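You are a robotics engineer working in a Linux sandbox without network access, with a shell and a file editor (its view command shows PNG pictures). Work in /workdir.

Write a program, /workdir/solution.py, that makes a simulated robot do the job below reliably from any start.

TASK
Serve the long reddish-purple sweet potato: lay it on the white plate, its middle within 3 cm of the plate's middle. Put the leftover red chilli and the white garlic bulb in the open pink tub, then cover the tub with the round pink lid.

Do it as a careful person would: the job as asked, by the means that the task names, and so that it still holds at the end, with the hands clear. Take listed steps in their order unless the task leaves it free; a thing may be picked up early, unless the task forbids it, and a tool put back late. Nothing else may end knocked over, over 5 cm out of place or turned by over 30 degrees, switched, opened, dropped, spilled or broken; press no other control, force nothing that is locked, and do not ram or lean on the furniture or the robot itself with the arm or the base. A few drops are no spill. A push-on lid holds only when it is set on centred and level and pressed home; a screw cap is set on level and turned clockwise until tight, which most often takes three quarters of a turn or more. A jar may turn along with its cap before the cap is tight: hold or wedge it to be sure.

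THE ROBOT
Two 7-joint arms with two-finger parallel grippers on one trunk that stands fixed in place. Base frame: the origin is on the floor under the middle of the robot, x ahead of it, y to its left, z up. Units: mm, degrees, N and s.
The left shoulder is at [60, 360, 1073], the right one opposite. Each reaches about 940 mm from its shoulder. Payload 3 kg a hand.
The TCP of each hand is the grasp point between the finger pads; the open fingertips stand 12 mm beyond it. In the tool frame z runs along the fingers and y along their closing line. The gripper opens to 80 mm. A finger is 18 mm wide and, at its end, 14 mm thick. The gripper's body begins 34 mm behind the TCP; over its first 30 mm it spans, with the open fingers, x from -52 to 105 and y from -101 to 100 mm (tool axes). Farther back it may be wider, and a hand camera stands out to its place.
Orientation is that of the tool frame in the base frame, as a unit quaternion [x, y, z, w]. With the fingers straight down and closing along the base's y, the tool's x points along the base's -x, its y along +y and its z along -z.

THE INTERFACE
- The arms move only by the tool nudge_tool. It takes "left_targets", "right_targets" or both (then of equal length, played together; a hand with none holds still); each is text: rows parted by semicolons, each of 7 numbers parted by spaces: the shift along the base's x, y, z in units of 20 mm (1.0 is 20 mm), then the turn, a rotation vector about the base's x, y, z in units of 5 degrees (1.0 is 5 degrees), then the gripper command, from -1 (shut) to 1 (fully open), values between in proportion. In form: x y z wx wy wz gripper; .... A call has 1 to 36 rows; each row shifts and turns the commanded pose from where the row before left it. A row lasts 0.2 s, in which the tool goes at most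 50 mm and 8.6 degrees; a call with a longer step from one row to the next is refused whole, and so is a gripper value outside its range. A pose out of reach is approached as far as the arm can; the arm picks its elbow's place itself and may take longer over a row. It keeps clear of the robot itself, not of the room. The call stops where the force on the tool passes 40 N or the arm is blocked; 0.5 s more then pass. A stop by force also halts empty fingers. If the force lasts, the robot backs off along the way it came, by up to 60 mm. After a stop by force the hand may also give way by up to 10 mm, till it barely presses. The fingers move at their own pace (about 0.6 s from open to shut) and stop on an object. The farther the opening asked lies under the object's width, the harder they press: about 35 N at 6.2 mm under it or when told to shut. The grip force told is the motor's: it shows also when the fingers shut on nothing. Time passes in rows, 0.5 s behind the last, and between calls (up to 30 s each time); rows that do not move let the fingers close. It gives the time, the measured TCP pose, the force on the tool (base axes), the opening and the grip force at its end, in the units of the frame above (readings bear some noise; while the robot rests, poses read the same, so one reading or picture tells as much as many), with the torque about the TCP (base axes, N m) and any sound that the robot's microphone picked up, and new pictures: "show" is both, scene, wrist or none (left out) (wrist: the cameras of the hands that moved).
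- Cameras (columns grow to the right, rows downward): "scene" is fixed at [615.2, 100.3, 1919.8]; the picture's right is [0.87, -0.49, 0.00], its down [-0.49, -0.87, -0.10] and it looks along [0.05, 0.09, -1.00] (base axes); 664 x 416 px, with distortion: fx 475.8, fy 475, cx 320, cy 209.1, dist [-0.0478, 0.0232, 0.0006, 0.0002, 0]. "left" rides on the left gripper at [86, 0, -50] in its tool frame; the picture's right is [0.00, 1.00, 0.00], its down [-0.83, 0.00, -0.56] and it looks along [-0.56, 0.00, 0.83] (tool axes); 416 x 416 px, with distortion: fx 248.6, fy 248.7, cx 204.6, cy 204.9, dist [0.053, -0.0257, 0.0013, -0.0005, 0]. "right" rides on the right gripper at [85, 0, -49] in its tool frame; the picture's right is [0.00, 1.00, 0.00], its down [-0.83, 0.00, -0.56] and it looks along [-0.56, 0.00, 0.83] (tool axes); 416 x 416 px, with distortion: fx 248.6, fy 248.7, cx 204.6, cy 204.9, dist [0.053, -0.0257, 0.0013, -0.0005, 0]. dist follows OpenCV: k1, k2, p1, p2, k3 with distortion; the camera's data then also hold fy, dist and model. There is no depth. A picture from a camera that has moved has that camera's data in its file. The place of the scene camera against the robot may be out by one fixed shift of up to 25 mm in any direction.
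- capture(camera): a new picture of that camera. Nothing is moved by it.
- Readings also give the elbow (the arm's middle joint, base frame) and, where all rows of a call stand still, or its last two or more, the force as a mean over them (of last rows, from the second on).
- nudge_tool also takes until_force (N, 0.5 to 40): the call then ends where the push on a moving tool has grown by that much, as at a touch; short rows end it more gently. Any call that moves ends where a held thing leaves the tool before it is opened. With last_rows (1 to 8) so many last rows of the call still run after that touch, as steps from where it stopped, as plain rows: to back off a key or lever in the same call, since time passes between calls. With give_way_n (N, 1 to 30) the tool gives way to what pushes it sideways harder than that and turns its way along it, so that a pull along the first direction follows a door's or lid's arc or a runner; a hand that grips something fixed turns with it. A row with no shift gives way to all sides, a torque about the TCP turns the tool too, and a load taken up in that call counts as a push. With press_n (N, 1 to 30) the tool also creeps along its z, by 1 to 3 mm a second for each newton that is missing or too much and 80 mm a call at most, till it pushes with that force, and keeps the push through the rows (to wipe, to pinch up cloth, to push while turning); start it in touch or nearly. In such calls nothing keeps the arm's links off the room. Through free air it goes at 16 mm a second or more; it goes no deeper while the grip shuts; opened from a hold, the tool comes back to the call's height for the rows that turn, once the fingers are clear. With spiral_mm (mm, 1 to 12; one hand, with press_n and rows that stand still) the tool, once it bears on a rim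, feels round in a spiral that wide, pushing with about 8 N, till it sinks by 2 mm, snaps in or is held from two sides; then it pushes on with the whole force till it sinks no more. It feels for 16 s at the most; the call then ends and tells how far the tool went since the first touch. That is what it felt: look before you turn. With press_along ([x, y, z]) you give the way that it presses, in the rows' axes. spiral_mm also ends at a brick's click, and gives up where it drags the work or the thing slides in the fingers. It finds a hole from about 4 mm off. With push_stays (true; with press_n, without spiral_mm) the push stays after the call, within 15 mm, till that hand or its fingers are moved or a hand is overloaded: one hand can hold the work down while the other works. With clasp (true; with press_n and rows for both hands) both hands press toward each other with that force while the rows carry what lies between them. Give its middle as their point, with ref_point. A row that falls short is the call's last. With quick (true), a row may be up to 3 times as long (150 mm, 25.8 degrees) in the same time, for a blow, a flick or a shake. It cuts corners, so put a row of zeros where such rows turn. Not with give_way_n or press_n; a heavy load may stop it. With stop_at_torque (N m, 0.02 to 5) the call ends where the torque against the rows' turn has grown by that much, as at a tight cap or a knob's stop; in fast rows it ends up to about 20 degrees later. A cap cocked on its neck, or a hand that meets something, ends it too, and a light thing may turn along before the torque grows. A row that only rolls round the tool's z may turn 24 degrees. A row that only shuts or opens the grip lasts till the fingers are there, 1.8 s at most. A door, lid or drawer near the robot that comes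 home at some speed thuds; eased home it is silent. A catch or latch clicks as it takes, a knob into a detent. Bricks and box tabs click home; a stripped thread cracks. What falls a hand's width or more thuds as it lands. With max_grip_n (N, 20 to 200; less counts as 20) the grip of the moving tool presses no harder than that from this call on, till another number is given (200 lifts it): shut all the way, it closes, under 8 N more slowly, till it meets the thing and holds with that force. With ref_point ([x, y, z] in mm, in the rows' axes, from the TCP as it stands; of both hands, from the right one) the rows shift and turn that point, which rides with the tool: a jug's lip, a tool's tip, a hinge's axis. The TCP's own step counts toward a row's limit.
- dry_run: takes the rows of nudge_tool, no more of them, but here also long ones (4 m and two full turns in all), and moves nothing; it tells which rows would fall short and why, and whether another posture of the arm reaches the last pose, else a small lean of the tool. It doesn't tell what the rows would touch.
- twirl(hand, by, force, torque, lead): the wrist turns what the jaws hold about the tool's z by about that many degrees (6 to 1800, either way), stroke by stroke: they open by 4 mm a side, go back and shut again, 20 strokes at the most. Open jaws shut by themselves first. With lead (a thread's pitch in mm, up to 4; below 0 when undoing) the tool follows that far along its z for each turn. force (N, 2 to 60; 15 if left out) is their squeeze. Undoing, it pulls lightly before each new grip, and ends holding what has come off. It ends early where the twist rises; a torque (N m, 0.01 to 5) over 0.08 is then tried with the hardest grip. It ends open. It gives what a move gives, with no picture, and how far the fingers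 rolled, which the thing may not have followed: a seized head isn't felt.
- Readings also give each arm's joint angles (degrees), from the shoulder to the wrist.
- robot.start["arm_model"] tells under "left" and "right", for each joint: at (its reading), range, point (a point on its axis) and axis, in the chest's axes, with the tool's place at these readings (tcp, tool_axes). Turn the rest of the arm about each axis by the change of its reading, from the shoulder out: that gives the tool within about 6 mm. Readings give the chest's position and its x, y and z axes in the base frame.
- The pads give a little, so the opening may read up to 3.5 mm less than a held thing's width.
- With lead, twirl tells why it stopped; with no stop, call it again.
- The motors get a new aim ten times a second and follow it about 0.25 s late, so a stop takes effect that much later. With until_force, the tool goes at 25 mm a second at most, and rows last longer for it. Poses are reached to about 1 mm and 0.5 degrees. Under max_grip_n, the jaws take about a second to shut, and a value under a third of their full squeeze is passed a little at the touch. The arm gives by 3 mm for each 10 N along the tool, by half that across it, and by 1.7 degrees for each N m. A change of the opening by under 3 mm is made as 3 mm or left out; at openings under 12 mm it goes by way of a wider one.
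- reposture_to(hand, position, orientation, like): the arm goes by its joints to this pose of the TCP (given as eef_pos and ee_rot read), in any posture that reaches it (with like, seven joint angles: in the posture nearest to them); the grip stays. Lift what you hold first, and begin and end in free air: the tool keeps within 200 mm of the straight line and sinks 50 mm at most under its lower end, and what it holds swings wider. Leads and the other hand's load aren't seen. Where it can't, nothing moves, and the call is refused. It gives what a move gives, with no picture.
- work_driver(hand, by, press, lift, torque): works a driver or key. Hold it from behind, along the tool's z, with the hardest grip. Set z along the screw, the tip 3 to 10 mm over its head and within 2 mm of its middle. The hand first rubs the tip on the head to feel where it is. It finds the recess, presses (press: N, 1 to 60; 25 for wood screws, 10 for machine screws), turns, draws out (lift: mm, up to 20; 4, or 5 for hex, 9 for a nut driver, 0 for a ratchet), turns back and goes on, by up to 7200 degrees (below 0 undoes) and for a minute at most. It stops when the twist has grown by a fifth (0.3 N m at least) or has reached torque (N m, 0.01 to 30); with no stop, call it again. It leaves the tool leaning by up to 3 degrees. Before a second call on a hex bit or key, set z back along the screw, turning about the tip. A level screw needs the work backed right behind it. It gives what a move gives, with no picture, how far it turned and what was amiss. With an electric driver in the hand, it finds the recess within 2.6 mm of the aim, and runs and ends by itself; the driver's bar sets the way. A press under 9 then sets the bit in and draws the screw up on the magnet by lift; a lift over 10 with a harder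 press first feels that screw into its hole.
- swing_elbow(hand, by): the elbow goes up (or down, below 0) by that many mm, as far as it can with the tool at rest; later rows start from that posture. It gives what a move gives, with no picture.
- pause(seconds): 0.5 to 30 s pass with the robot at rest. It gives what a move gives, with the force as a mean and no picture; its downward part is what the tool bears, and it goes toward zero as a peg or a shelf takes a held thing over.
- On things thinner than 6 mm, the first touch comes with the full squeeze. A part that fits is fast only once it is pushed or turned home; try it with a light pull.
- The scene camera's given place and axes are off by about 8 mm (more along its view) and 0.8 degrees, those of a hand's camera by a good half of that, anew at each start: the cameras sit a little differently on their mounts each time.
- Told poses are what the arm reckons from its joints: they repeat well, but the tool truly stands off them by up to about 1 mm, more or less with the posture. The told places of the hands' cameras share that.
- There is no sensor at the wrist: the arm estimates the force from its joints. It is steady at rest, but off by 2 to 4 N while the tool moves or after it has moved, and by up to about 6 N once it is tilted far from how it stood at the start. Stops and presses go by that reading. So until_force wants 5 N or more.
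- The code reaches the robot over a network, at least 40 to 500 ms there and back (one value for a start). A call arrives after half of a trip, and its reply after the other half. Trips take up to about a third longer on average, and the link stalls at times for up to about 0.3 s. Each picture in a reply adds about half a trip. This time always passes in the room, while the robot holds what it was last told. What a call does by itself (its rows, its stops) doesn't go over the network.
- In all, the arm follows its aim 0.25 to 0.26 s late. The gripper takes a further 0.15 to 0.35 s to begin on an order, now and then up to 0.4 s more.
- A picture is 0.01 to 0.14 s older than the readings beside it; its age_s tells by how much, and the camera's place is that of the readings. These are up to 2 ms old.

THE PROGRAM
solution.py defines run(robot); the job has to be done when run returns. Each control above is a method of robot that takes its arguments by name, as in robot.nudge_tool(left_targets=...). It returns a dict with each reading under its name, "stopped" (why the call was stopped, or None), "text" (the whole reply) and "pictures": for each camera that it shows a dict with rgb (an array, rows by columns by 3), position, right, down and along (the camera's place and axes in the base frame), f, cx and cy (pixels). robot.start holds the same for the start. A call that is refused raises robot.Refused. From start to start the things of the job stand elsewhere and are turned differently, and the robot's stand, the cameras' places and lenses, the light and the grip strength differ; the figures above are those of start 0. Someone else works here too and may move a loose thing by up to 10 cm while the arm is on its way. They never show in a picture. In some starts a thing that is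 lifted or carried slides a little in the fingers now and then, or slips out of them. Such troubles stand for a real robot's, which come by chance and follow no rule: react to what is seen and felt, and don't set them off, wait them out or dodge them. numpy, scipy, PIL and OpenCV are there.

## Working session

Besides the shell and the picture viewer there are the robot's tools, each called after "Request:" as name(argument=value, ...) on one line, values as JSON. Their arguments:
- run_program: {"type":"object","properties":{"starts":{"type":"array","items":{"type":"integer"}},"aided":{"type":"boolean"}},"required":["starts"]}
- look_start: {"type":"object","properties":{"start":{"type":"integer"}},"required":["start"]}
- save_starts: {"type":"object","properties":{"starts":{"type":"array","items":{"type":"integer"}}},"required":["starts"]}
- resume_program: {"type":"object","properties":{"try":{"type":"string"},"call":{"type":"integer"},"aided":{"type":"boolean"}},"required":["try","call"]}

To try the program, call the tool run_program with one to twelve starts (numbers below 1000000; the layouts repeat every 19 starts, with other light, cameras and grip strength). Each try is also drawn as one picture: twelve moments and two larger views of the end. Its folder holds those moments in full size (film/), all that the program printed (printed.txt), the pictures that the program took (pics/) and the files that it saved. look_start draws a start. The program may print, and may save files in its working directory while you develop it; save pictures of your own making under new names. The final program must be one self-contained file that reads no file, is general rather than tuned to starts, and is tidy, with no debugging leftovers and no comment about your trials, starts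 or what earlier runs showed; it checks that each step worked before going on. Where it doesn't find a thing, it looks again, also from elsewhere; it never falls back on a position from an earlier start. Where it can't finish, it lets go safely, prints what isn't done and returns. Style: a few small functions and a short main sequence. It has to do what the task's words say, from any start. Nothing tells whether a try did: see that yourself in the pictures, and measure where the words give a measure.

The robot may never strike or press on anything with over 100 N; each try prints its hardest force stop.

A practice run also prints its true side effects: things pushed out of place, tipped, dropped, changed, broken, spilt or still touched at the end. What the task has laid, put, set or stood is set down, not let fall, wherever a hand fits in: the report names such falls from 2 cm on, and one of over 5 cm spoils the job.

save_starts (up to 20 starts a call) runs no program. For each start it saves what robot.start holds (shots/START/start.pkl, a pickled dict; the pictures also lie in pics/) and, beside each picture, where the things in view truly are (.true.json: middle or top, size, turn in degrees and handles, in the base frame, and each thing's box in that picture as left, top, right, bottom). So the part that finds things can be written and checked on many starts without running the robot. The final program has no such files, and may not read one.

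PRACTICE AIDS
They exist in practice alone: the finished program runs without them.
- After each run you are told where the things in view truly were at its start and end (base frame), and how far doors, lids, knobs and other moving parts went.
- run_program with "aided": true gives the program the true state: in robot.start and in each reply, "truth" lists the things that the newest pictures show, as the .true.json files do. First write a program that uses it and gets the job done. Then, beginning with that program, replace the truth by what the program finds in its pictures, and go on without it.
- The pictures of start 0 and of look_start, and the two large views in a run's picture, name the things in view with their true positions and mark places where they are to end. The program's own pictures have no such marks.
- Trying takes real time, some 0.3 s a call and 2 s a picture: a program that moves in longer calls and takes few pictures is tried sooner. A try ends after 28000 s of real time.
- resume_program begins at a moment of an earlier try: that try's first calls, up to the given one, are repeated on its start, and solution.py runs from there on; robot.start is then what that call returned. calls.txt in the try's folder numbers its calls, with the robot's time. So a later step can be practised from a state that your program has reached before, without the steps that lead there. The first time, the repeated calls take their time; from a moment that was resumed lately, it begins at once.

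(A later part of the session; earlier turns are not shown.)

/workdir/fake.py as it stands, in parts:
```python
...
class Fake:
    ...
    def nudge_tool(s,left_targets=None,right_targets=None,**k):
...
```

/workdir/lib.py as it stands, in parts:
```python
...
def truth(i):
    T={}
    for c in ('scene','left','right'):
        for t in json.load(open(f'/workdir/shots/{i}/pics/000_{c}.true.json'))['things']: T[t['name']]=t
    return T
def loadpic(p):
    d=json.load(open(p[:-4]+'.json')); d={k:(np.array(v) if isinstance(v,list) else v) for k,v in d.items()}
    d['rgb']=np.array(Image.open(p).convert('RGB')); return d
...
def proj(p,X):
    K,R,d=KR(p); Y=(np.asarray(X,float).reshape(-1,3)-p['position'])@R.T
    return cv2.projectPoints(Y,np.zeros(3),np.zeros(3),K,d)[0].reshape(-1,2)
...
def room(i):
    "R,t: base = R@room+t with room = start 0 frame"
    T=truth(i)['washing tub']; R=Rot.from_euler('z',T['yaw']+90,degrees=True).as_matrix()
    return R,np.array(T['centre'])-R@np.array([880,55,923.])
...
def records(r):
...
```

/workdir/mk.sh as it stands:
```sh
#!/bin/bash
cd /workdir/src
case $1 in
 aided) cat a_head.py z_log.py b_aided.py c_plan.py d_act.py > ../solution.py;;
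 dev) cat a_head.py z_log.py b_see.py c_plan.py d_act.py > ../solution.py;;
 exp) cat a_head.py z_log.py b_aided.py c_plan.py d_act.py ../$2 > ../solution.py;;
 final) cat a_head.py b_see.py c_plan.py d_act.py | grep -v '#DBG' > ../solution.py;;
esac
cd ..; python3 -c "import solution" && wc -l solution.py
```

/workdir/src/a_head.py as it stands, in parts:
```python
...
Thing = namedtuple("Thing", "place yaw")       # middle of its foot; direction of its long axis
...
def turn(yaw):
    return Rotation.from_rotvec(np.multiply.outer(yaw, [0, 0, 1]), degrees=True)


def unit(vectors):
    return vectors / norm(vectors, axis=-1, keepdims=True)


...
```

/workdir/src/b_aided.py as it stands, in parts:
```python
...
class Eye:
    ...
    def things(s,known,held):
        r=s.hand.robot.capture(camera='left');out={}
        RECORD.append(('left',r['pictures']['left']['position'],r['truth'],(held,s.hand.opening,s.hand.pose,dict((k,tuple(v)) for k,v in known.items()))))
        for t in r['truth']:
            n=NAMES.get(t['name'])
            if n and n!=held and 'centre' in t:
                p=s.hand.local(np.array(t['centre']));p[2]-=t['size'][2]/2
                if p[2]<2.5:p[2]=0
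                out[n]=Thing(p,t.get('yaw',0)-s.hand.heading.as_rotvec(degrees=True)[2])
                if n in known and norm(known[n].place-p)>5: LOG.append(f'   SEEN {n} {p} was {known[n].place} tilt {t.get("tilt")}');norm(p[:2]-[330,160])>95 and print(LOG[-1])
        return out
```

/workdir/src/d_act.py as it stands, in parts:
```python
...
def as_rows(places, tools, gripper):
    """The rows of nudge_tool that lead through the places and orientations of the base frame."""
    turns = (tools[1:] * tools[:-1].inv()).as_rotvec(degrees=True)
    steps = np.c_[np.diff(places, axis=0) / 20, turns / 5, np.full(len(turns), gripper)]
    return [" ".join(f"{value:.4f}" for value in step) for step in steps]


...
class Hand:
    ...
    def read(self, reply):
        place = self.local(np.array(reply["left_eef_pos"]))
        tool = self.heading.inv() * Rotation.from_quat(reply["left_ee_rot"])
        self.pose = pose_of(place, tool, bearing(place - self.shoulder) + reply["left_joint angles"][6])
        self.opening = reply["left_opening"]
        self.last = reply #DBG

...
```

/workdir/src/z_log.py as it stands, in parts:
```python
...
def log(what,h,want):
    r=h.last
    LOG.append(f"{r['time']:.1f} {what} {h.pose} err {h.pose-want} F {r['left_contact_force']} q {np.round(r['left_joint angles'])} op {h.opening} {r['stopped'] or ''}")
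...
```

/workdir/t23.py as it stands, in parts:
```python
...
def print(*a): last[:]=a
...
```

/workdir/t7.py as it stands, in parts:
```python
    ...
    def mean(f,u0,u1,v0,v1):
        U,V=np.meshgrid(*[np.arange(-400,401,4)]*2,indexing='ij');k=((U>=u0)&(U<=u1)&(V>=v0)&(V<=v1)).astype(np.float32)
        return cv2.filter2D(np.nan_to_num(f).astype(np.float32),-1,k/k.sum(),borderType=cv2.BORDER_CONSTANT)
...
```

View /workdir/v/m.png

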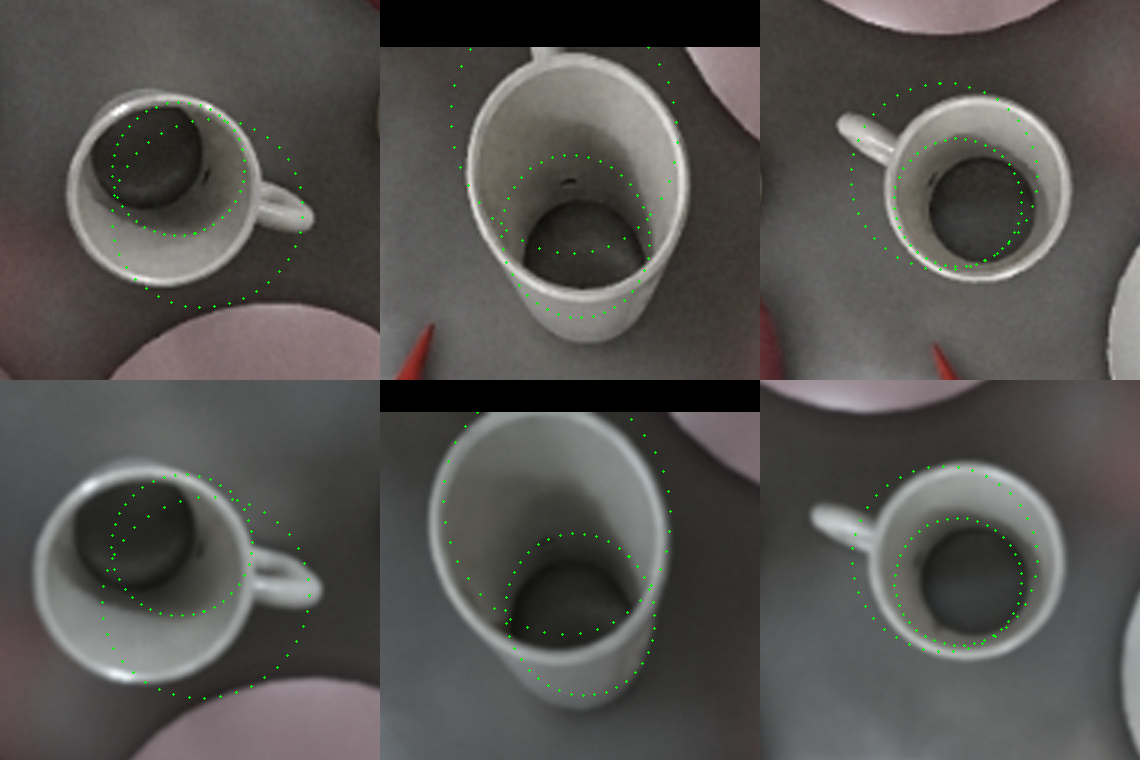

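View /workdir/runs/018_start10/film.png

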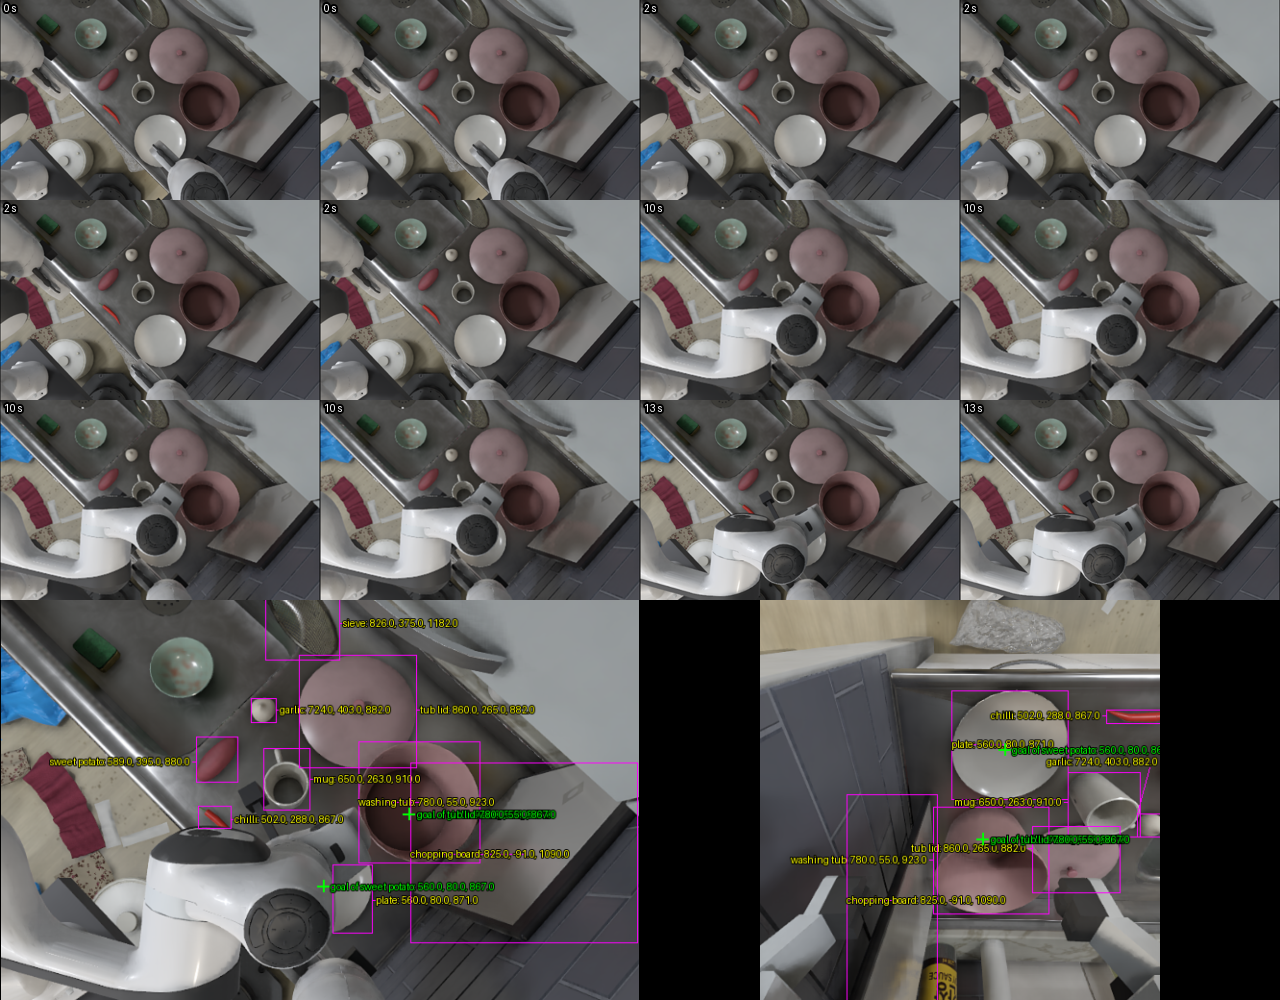

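```bash
cd /workdir && python3 - <<'E'
from lib import *
for i in range(19):
    s=start(i);R,t=room(i)
    print(i,s['right_eef_pos'],np.round(s['right_joint angles']),'counter',R.T@(np.array(s['right_eef_pos'])-t)-[543,-104,860],'| left',s['left_eef_pos'],R.T@(np.array(s['left_eef_pos'])-t)-[543,-104,860])
E
cat > e5.py <<'E'

def run(robot):
    start = np.array(robot.start["right_eef_pos"])
    back, aside = [260, start[1], start[2]], [260, -260, 1250]
    places = np.vstack([np.linspace(start, back, 12), np.linspace(back, aside, 12)[1:]])
    r=robot.nudge_tool(right_targets="; ".join(as_rows(places, Rotation.identity(len(places)), 1)))
    print(r['stopped']);print([l for l in r['text'].split('\n') if not l.startswith(('left_','chest'))])
E
./mk.sh exp e5.py
```

```text
0 [406.9, -55.7, 1257.8] [ 33. -17.   7. 110.   2.  88.  39.] counter [-136.1   48.3  397.8] | left [549.2, 410.0, 1202.8] [  6.2 514.  342.8]
1 [402.9, -77.1, 1197.3] [ 31. -21.   7. 122.   2.  79.  37.] counter [-140.1   26.9  337.3] | left [478.3, 418.6, 1260.3] [-64.7 522.6 400.3]
2 [409.5, -30.7, 1299.8] [ 32. -12.  10.  98.   2.  94.  42.] counter [-133.5   73.3  439.8] | left [437.9, 365.7, 1262.6] [-105.1  469.7  402.6]
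3 [408.6, -41.0, 1248.8] [ 31. -16.  10. 109.   2.  86.  40.] counter [-134.4   63.   388.8] | left [467.1, 327.3, 1207.8] [-75.9 431.3 347.8]
4 [332.3, -50.2, 1237.9] [ 40. -26.   6. 121.   3.  86.  46.] counter [-110.7   53.8  377.9] | left [400.6, 384.8, 1228.7] [-42.4 488.8 368.7]
5 [404.9, -65.3, 1227.7] [ 30. -19.   9. 116.   3.  83.  38.] counter [-88.1  38.7 367.7] | left [411.0, 405.1, 1225.3] [-82.  509.1 365.3]
6 [334.7, 32.7, 1198.1] [ 45. -15.   8. 116.   2.  79.  53.] counter [-108.3   36.7  338.1] | left [384.5, 374.4, 1259.2] [-58.5 378.4 399.2]
7 [484.7, -21.2, 1244.0] [33. -3.  5. 96.  0. 86. 38.] counter [-58.3  82.8 384. ] | left [542.9, 383.4, 1254.8] [ -0.1 487.4 394.8]
8 [481.8, 56.0, 1290.2] [40.  9.  6. 74. -1. 96. 45.] counter [-112.9 -197.2  430.2] | left [393.1, 464.2, 1213.0] [113.1 154.1 353. ]
9 [405.3, -65.8, 1235.7] [ 30. -19.   9. 115.   3.  84.  38.] counter [-137.7   38.2  375.7] | left [442.2, 354.2, 1268.6] [-100.8  458.2  408.6]
10 [535.8, -7.9, 1224.0] [35.  6.  1. 88.  0. 86. 37.] counter [ 92.8  96.1 364. ] | left [478.1, 409.8, 1271.4] [ 35.1 513.8 411.4]
11 [336.2, 0.5, 1304.2] [ 43. -17.   8. 102.   2.  94.  50.] counter [-106.8    4.5  444.2] | left [351.2, 417.0, 1253.5] [-91.8 421.  393.5]
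12 [483.1, 45.0, 1260.0] [39.  6.  5. 83. -1. 91. 44.] counter [-169.2 -205.9  400. ] | left [68.6, 779.7, 1256.3] [ 57.2 606.7 396.3]
13 [406.1, -56.9, 1250.6] [ 30. -18.   9. 111.   3.  86.  39.] counter [-86.9  47.1 390.6] | left [454.0, 355.8, 1279.6] [-39.  459.8 419.6]
14 [335.4, -15.5, 1212.7] [ 44. -22.   6. 120.   2.  81.  49.] counter [-107.6  -11.5  352.7] | left [379.2, 439.9, 1296.7] [-63.8 443.9 436.7]
15 [482.2, 55.3, 1276.3] [43.  8.  2. 78. -0. 94. 45.] counter [-162.6 -198.   416.3] | left [69.4, 779.6, 1264.5] [ 57.7 606.  404.5]
16 [334.0, -37.0, 1219.7] [ 40. -25.   8. 122.   3.  83.  47.] counter [-109.    67.   359.7] | left [441.2, 361.4, 1237.1] [ -1.8 465.4 377.1]
17 [409.8, -21.2, 1267.1] [ 34. -12.   8. 103.   2.  89.  43.] counter [-83.2  82.8 407.1] | left [532.9, 443.3, 1258.1] [ 39.9 547.3 398.1]
18 [400.3, -90.8, 1251.5] [ 28. -22.   8. 115.   3.  87.  36.] counter [-142.7   13.2  391.5] | left [495.3, 427.4, 1205.3] [-47.7 531.4 345.3]
700 solution.py
```

Request:
run_program(starts=[10], aided=true)

```text
start 10: the program ran to its end; ended at 5 s after 1 calls; force stops 0; side effects: none; picture: runs/019_start10/film.png
truly, at the start (base frame, mm): sweet potato middle [589.0, 395.0, 880.0], turned 1.0 degrees; plate middle [560.0, 80.0, 871.0], turned -90.0 degrees; chilli middle [502.0, 288.0, 867.0], turned -90.0 degrees; washing tub middle [780.0, 55.0, 923.0], turned -90.0 degrees; garlic middle [724.0, 403.0, 882.0], turned 1.0 degrees; tub lid middle [860.0, 265.0, 882.0], turned -90.0 degrees; chopping board middle [825.0, -91.0, 1090.0], turned 180.0 degrees; sieve middle [826.0, 375.0, 1182.0], turned -90.0 degrees; mug middle [650.0, 263.0, 910.0], turned 60.0 degrees
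truly, at the end (base frame, mm): sweet potato middle [589.0, 395.0, 880.0], turned 1.0 degrees; plate middle [560.0, 80.0, 871.0], turned -90.0 degrees; chilli middle [502.0, 288.0, 867.0], turned -90.0 degrees; washing tub middle [780.0, 55.0, 923.0], turned -90.0 degrees; garlic middle [724.0, 403.0, 882.0], turned 1.0 degrees; tub lid middle [860.0, 265.0, 882.0], turned -90.0 degrees; sieve middle [826.0, 375.0, 1182.0], turned -90.0 degrees; fridge freezer door middle [508.0, -568.0, 1265.0], turned to 0.0 degrees (shut 0.0, open 112.0); mug middle [650.0, 263.0, 910.0], turned 60.0 degrees
truly, parts that move: fridge freezer door turns from 0 (shut) to 112 (open) degrees: 0 at the start, 0 to 0 on the way, 0 at the end
None
['time: 5.0', 'right_eef_pos: [259.6, -259.9, 1250.0]', 'right_ee_rot: [0.0, 1.0, 0.002, -0.001]', 'right_contact_force: [-1.7, -1.3, 2.1]', 'right_ft_torque: [0.08, -0.03, -0.06]', 'right_opening: 79.9', 'right_grasp_force: 0.1', 'right_joint angles: [39.3, -59.4, -6.2, 138.4, -5.2, 100.8, 35.1]', 'right_elbow: [-113.1, -513.0, 1304.0]', "right joints allow a turn about the tool's z of: [190.0, -330.0]"]
```

```bash
cd /workdir && cat t7.py; cat > t25.py <<'E'
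from lib import *
def frame(r):
    R,t=room(int(r.split('start')[1])%19);return R,t+R@[543,-104,860]
def rectc(p,fr,x0,x1,y0,y1,z,res):
    X,Y=np.meshgrid(np.arange(x0,x1,res),np.arange(y0,y1,res),indexing='ij');P=np.c_[X.ravel(),Y.ravel(),np.full(X.size,z)]@fr[0].T+fr[1]
    uv=proj(p,P).reshape(*X.shape,2).astype(np.float32);uv[((P-p['position'])@p['along']/np.linalg.norm(P-p['position'],axis=1)<.55).reshape(X.shape)]=-9
    return cv2.remap(p['rgb'],uv[...,0],uv[...,1],cv2.INTER_CUBIC)
if __name__=='__main__':
  rows=[]
  for r in ['018_start11','018_start9','018_start15','015_start4']:
    o=[]
    for f,c,T,x in records(r)[:4]:
        im=rectc(loadpic(f),frame(r),-100,560,-100,620,0,2).copy();im[50,::4]=(0,255,0);im[::4,50]=(0,255,0);o.append(im[::-1,::-1])
    rows.append(np.hstack(o))
  Image.fromarray(np.vstack(rows)).save('v/m.png')
E
python3 t25.py
```

```text
from lib import *
from scipy import ndimage
COUNTER=860
def yaw_matrix(d): return Rot.from_euler('z',d,degrees=True).as_matrix()
def tones(rgb):
    log=np.log(cv2.GaussianBlur(rgb.astype(np.float32),(0,0),.8)+4)
    t=np.dstack([log[...,0]-log[...,1],log[...,2]-log[...,1],log[...,1]])
    f=t[::4,::4].reshape(-1,3);g=np.median(f,0)
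    for _ in range(6):
        w=np.hypot(*(f-g)[:,:2].T)<.05;g=np.median(f[w],0)
    return t-g
def plan(p,t,c,R,step=4,half=640):
    a=np.arange(-half,half,step);U,V=np.meshgrid(a,a,indexing='ij')
    X=np.stack([U,V,0*U],-1).reshape(-1,3)@R.T+c
    uv=proj(p,X).reshape(*U.shape,2).astype(np.float32)
    return cv2.remap(t,uv[...,0],uv[...,1],cv2.INTER_LINEAR,borderValue=(np.nan,)*3),a
def corner(p,dbg=False):
    t=tones(p['rgb']).astype(np.float32);c=p['position']+p['along']*(COUNTER-p['position'][2])/p['along'][2]
    top,a=plan(p,t,c,np.eye(3))
    gu,gv=np.nan_to_num(np.gradient(top[...,2]));m=np.hypot(gu,gv);i,j=np.nonzero(m>.06)
    def straight(h):
        s=0
        for d in (h,h+90):
            n=np.array([np.cos(np.radians(d)),np.sin(np.radians(d))]);al=(gu[i,j]*n[0]+gv[i,j]*n[1])/m[i,j];k=abs(al)>.97
            s+=(np.bincount((i[k]*n[0]+j[k]*n[1]+1000).astype(int),np.sign(al[k]))**2).sum()
        return s
    ahead=np.degrees(np.arctan2(c[1],c[0]))
    h=max(ahead-10+np.arange(-45,45,.5),key=straight);R=yaw_matrix(h)
    top,a=plan(p,t,c,R)
    red,blue,light=np.moveaxis(top,2,0)
    def mean(f,u0,u1,v0,v1):
        U,V=np.meshgrid(*[np.arange(-400,401,4)]*2,indexing='ij');k=((U>=u0)&(U<=u1)&(V>=v0)&(V<=v1)).astype(np.float32)
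        return cv2.filter2D(np.nan_to_num(f).astype(np.float32),-1,k/k.sum(),borderType=cv2.BORDER_CONSTANT)
    ridge=np.clip((light-np.roll(light,-3,0))/.4,0,1)
    floor=np.clip(-blue/.12-.3,0,1);tile=np.clip((blue-red)/.1,0,1)*(light<.2)
    S=mean(ridge,0,0,0,400)+mean(floor,-200,0,-100,400)-2*mean(floor,0,200,0,400)+mean(tile,0,200,-40,0)-mean(tile,0,200,0,40)+.5*mean(tile,0,200,-150,0)
    i,j=np.unravel_index(S.argmax(),S.shape)
    if dbg: return np.nan_to_num(np.dstack([floor,ridge,tile])*255).astype(np.uint8)[::-1,::-1]
    return h,c+R@[a[i],a[j],0],S.max()
if __name__=='__main__':
    for i in range(39):
        R,t=room(i);h,c,s=corner(start(i)['pictures']['scene'])
        print(i,round(h-np.degrees(np.arctan2(R[1,0],R[0,0])),1),(R.T@(c-t)-[543,-104,860])[:2].round(),round(s,2),end=' | ' if i%3<2 else '\n')
    W=[corner(start(i)['pictures']['scene'],True) for i in (0,7,8,10,15,16,27,29)]
    Image.fromarray(np.vstack([np.hstack(W[:4]),np.hstack(W[4:])])).save('v/m.png')
```

View /workdir/v/m.png

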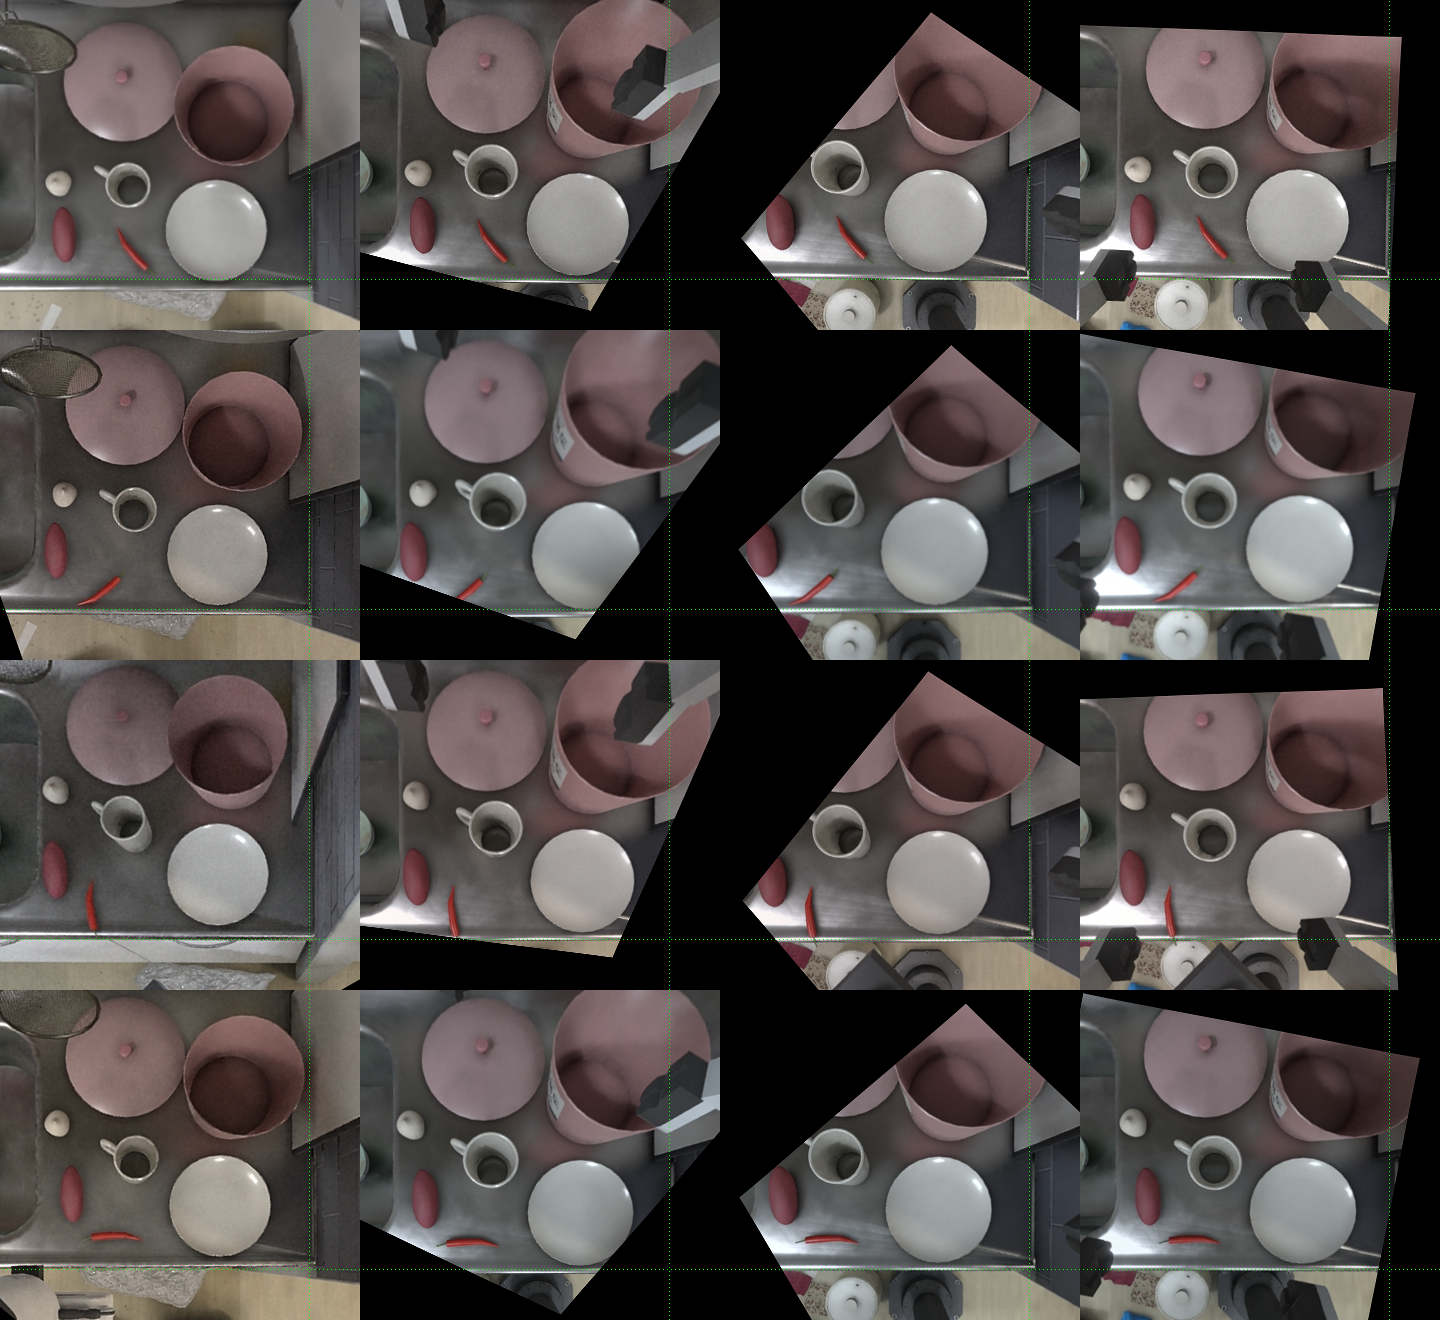

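```bash
cd /workdir && python3 - <<'E'
p='src/b_aided.py';s=open(p).read()
s=s.replace("                if n in known and","                if n=='mug':p-=turn(out[n].yaw).apply([19.5,0,0])\n                if n in known and")
open(p,'w').write(s)
E
cat > src/b_see.py <<'E'


# ---------------------------------------------------------------- seeing

# A thing's outline is that of an ellipsoid (a ring if flat): its half axes, the height of its
# middle, the mix of tones that is greater inside it, and by how much at least.
Outline = namedtuple("Outline", "half height mix contrast")
REDNESS, WHITENESS = np.float32([1, 0, 0]), np.float32([-1, 0, 1])
OUTLINES = {
    "potato": Outline((57, 22.5, 20), 20, REDNESS, 0.2),
    "chilli": Outline((50, 7.5, 7), 7, REDNESS, 0.2),
    "garlic": Outline((25, 25, 21), 20, WHITENESS, 0.2),
    "plate": Outline((100, 100, 0.1), 21, WHITENESS, 0.2),
    "tub": Outline((108, 102.5, 0.1), 126, REDNESS, 0.07),
    "lid": Outline((120, 120, 0.1), 7, REDNESS, 0.05),
    "mug": Outline((40, 40, 0.1), 100, WHITENESS, 0.15),
}
Sighting = namedtuple("Sighting", "thing share shown size")


def tones(rgb):
    """A picture as log(red / green), log(blue / green) and log(green)."""
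    red, green, blue = cv2.split(np.log(cv2.GaussianBlur(rgb.astype(np.float32), (0, 0), 0.8) + 4))
    return cv2.merge([red - green, blue - green, green])


def steel_tone(rgb):
    """The commonest grey of a picture of the counter; it shows the camera's colour cast."""
    pixels = tones(rgb)[::4, ::4].reshape(-1, 3)
    grey = np.median(pixels, axis=0)
    for _ in range(6):
        grey = np.median(pixels[norm((pixels - grey)[:, :2], axis=1) < 0.05], axis=0)
    return grey


class Picture:
    """A picture's tones against those of steel, to be read at points in space."""

    def __init__(self, shot, grey, heading, corner):
        self.lens = np.array([[shot["f"], 0, shot["cx"]], [0, shot["fy"], shot["cy"]], [0, 0, 1]])
        maps = cv2.initUndistortRectifyMap(self.lens, np.array(shot["dist"]), None, self.lens,
                                           shot["rgb"].shape[1::-1], cv2.CV_32F)
        self.tones = cv2.remap(tones(shot["rgb"]) - grey, *maps, cv2.INTER_LINEAR, borderValue=[np.nan] * 3)
        self.place = heading.inv().apply(np.subtract(shot["position"], corner))
        self.axes = heading.inv().apply([shot["right"], shot["down"], shot["along"]])

    def at(self, points):
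        """The tones at a table of points; not a number where a point is out of view."""
        u, v, depth = cv2.split(np.float32((points - self.place) @ (self.lens @ self.axes).T))
        depth = np.maximum(depth, 1)
        return cv2.remap(self.tones, u / depth, v / depth, cv2.INTER_LINEAR, borderValue=[np.nan] * 3)

    def silhouette(self, outline, places, yaw, count):
        """Points round the outline of a thing at each of the places, and their outward normals."""
        axes, middles = turn(yaw).as_matrix(), places + [0, 0, outline.height]
        view = unit((self.place - middles) @ axes / outline.half)
        first = unit([1, 0, 0] - view * view[:, :1])
        angles = np.arange(count)[:, None] * 2 * np.pi / count
        ring = np.cos(angles) * first[:, None] + np.sin(angles) * np.cross(view, first)[:, None]
        return middles[:, None] + ring * outline.half @ axes.T, unit(ring / outline.half) @ axes.T

    def guess(self, outline, places, step):
        """The place and yaw at which the outline has the most contrast all round."""
        best = (-1, None)
        for yaw in np.arange(0, 180, 10) if outline.half[0] > 2 * outline.half[1] else [90]:
            points, normals = self.silhouette(outline, places, yaw, 24)
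            contrast = (self.at(points - step * normals) - self.at(points + step * normals)) @ outline.mix
            score = np.nansum((contrast / outline.contrast).clip(-0.3, 1), axis=1) / np.isfinite(contrast).sum(1).clip(16)
            if score.max() > best[0]:
                best = score.max(), Thing(places[score.argmax()], yaw)
        return best[1]

    def fit(self, outline, thing):
        """Draw the outline onto the edges near it, and tell which share of it has an edge."""
        swell = 0
        for span in (10, 6, 3, 3):
            (points,), (normals,) = self.silhouette(outline, thing.place[None], thing.yaw, 90)
            pixel = norm(points - self.place, axis=1).mean() / self.lens[0, 0]
            offsets = swell + np.linspace(-span, span, 41)
            inner, outer = [self.at(points[:, None] + normals[:, None] * (offsets + side)[:, None]) @ outline.mix
                            for side in (-1.5 * pixel, 1.5 * pixel)]
            shown = np.isfinite(inner + outer).all(1)
            contrast = np.nan_to_num(inner - outer) / outline.contrast
            edges, strong = offsets[contrast.argmax(1)], shown & (contrast.max(1) > 0.5)
            lever = np.cross(points - thing.place, normals)[:, 2] * np.pi / 180
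            effects = np.c_[normals[:, :2], lever, np.ones(90)][strong]
            change = least_squares(lambda c: np.r_[effects @ c - edges[strong], c * [0.1, 0.1, 0.03, 1]],
                                   [0, 0, 0, swell], loss="cauchy").x
            thing, swell = Thing(thing.place + [*change[:2], 0], thing.yaw + change[2]), change[3]
        hits = np.abs(effects @ change - edges[strong]) < 2
        return Sighting(thing, hits.sum() / max(shown.sum(), 1), shown.mean(), swell)
E
cat > vt.py <<'E'
import sys,time
from lib import *
exec(open('/workdir/src/a_head.py').read()+open('/workdir/src/b_see.py').read())
np.set_printoptions(precision=1,suppress=True,linewidth=200)
NAMES={'sweet potato':'potato','chilli':'chilli','garlic':'garlic','plate':'plate','washing tub':'tub','tub lid':'lid','mug':'mug'}
RUNS=sorted(r.split('/')[-2] for r in glob.glob('/workdir/runs/01[158]_*/record.pkl'))
def frame(r):
    R,t=room(int(r.split('start')[1])%19);return Rot.from_matrix(R),t+R@[543,-104,860]
def true_things(T,fr):
    out={}
    for t in T:
        n=NAMES.get(t['name'])
        if n and 'centre' in t:
            p=fr[0].inv().apply(np.array(t['centre'])-fr[1]);p[2]-=t['size'][2]/2
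            if p[2]<2.5:p[2]=0
            y=t.get('yaw',0)-fr[0].as_rotvec(degrees=True)[2]
            if n=='mug':p-=turn(y).apply([19.5,0,0])
            out[n]=Thing(p,y)
    return out
def pictures(r):
    fr=frame(r);R=records(r)[1:];grey=steel_tone(loadpic(R[0][0])['rgb']);out=[]
    for f,c,T,x in R:
        P=Picture(loadpic(f),grey,*fr);P.file=f;P.truth=true_things(T,fr);P.held,P.opening,P.pose=x[:3]
        cx=int(P.lens[0,2]);w=max(int(1.28*P.opening)-8,0);P.tones[268:,:cx-w]=np.nan;P.tones[268:,cx+w:]=np.nan;P.tones[400:]=np.nan
        out.append(P)
    return out
E
cat > t26.py <<'E'
exec(open('vt.py').read())
for r in RUNS[3:6]:
    for P in pictures(r)[:3]:
        o=''
        for n,O in OUTLINES.items():
            t=time.time();step=min(8,max(O.half[1]/6,4));g=np.mgrid[0:520:step,0:560:step,0:1].reshape(3,-1).T
            th=P.guess(O,g,step);S=P.fit(O,th);e=S.thing.place-P.truth[n].place if n in P.truth else np.full(3,np.nan)
            o+=f'\n    {n} {e[:2]} share {S.share:.2f} shown {S.shown:.2f} sw {S.size:.1f} dyaw {(S.thing.yaw-P.truth[n].yaw+90)%180-90 if n in P.truth else 0:.0f} t {time.time()-t:.1f}'
        print(P.file[14:],o)
E
python3 t26.py
```

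```text
015_start1/pics/005_left.png 
    potato [-6.9 -0.6] share 0.98 shown 0.72 sw 0.2 dyaw 3 t 1.5
    chilli [-5.3  0. ] share 0.59 shown 1.00 sw -0.8 dyaw -4 t 1.4
    garlic [-10.4  -0.5] share 0.87 shown 1.00 sw -1.8 dyaw 43 t 0.1
    plate [-4.6  7.2] share 1.00 shown 0.87 sw -2.2 dyaw 0 t 0.0
    tub [-8.3  5.7] share 0.89 shown 0.60 sw 0.5 dyaw -13 t 0.0
    lid [-16.1   3.9] share 0.83 shown 0.90 sw -1.5 dyaw 0 t 0.0
    mug [-5.4  5.1] share 0.97 shown 1.00 sw 0.4 dyaw 30 t 0.0
015_start1/pics/011_left.png 
    potato [ 3.2 -3.6] share 0.71 shown 1.00 sw 0.4 dyaw 7 t 1.5
    chilli [ 7.1 -2.4] share 0.68 shown 1.00 sw -3.3 dyaw -1 t 1.5
    garlic [ -45.7 -155.6] share 0.60 shown 1.00 sw 1.8 dyaw 43 t 0.1
    plate [5.1 3.2] share 1.00 shown 1.00 sw -2.3 dyaw 0 t 0.0
    tub [-6.2  3.5] share 0.97 shown 0.42 sw -5.7 dyaw -15 t 0.0
    lid [  11.9 -253.3] share 0.92 shown 0.43 sw 26.2 dyaw 0 t 0.0
    mug [ -23.2 -332.8] share 0.60 shown 0.67 sw 0.3 dyaw 30 t 0.0
015_start1/pics/015_left.png 
    potato [ 8.4 -8.5] share 0.80 shown 1.00 sw -0.7 dyaw 3 t 1.6
    chilli [ 6.9 -8.1] share 0.62 shown 1.00 sw 0.3 dyaw -5 t 1.6
    garlic [ 1.1 -6.8] share 0.90 shown 1.00 sw -1.6 dyaw 43 t 0.2
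    plate [ 6.4 -0.8] share 0.98 shown 0.91 sw -2.0 dyaw 0 t 0.1
    tub [1.  1.2] share 0.97 shown 0.44 sw -2.1 dyaw -48 t 0.0
    lid [-1.6 -4. ] share 0.73 shown 0.71 sw 0.3 dyaw 0 t 0.0
    mug [-195.9   47.6] share 0.71 shown 1.00 sw 0.8 dyaw 30 t 0.1
015_start12/pics/005_left.png 
    potato [-8.3 -3.7] share 1.00 shown 0.59 sw 0.6 dyaw 4 t 1.6
    chilli [-5.4 -2. ] share 0.68 shown 1.00 sw -0.4 dyaw -5 t 1.7
    garlic [-4.  -1.7] share 0.93 shown 1.00 sw -0.9 dyaw 1 t 0.1
    plate [-5.2 -1.6] share 0.99 shown 0.92 sw -0.3 dyaw 0 t 0.0
    tub [-3.4 -2.3] share 0.94 shown 0.60 sw 1.3 dyaw -54 t 0.1
    lid [-5.9 -2.4] share 0.91 shown 0.97 sw 2.6 dyaw 0 t 0.0
    mug [-167.9  155.3] share 0.64 shown 0.40 sw 14.4 dyaw 30 t 0.1
015_start12/pics/011_left.png 
    potato [-3.6  7.8] share 0.93 shown 0.60 sw 2.0 dyaw 5 t 1.7
    chilli [1.3 8.6] share 0.59 shown 1.00 sw 0.2 dyaw -4 t 1.7
    garlic [-169.9  -50.7] share 0.52 shown 1.00 sw 0.7 dyaw 1 t 0.2
    plate [0.5 7.3] share 1.00 shown 1.00 sw 0.1 dyaw 0 t 0.1
    tub [-0.2  5.9] share 0.98 shown 0.46 sw -0.3 dyaw -20 t 0.1
    lid [  24.8 -249.8] share 0.93 shown 0.44 sw 39.8 dyaw 0 t 0.1
    mug [ -29.4 -327.9] share 0.74 shown 0.47 sw 3.7 dyaw 30 t 0.1
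015_start12/pics/015_left.png 
    potato [-0.8  5.1] share 0.98 shown 0.57 sw 0.9 dyaw 3 t 2.1
    chilli [1.9 5. ] share 0.67 shown 1.00 sw -0.2 dyaw -4 t 1.6
    garlic [6.8 7.2] share 0.89 shown 1.00 sw -0.4 dyaw 1 t 0.1
    plate [4.6 5.4] share 1.00 shown 0.83 sw 0.1 dyaw 0 t 0.0
    tub [4.5 5.4] share 1.00 shown 0.42 sw 0.0 dyaw -47 t 0.0
    lid [3.  5.6] share 0.87 shown 0.67 sw 1.8 dyaw 0 t 0.0
    mug [5.1 6.1] share 0.97 shown 1.00 sw 1.9 dyaw 30 t 0.0
015_start13/pics/005_left.png 
    potato [-7.6  0.8] share 0.98 shown 0.67 sw 0.6 dyaw 3 t 1.6
    chilli [-7.2  5.1] share 0.70 shown 1.00 sw -0.2 dyaw -3 t 1.6
    garlic [-6.5  2.9] share 0.89 shown 1.00 sw -0.9 dyaw -47 t 0.1
    plate [-5.5  3.9] share 1.00 shown 0.83 sw -1.0 dyaw 0 t 0.0
    tub [-5.6  0.5] share 0.89 shown 0.59 sw 2.2 dyaw -31 t 0.0
    lid [-10.6   2.4] share 0.90 shown 0.89 sw 0.8 dyaw 0 t 0.0
    mug [-4.7  3.4] share 0.98 shown 1.00 sw 1.4 dyaw 30 t 0.0
015_start13/pics/011_left.png 
    potato [4.6 1.5] share 0.77 shown 0.91 sw 0.8 dyaw 6 t 1.5
    chilli [ 2.3 15.2] share 0.67 shown 1.00 sw -0.3 dyaw 0 t 1.6
    garlic [ -32.9 -139.8] share 0.66 shown 1.00 sw 2.0 dyaw -47 t 0.1
    plate [6.  3.5] share 1.00 shown 1.00 sw -0.5 dyaw 0 t 0.0
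    tub [0.6 1.4] share 0.97 shown 0.41 sw -2.1 dyaw -12 t 0.0
    lid [  22.4 -254. ] share 0.89 shown 0.42 sw 32.5 dyaw 0 t 0.1
    mug [  -9.1 -338.6] share 0.61 shown 0.71 sw 0.6 dyaw 30 t 0.1
015_start13/pics/015_left.png 
    potato [10.6 -3.6] share 0.80 shown 1.00 sw -0.6 dyaw 2 t 1.5
    chilli [5.3 2. ] share 0.69 shown 1.00 sw -0.3 dyaw -2 t 1.6
    garlic [ 7.1 -0.9] share 0.90 shown 1.00 sw -0.8 dyaw -47 t 0.1
    plate [ 7.1 -1.1] share 0.99 shown 0.91 sw -0.3 dyaw 0 t 0.0
    tub [ 5.7 -1. ] share 0.95 shown 0.41 sw 0.2 dyaw -48 t 0.0
    lid [ 3.9 -2.3] share 0.86 shown 0.70 sw 1.8 dyaw 0 t 0.0
    mug [-195.    47.1] share 0.74 shown 1.00 sw -1.0 dyaw 30 t 0.0
```

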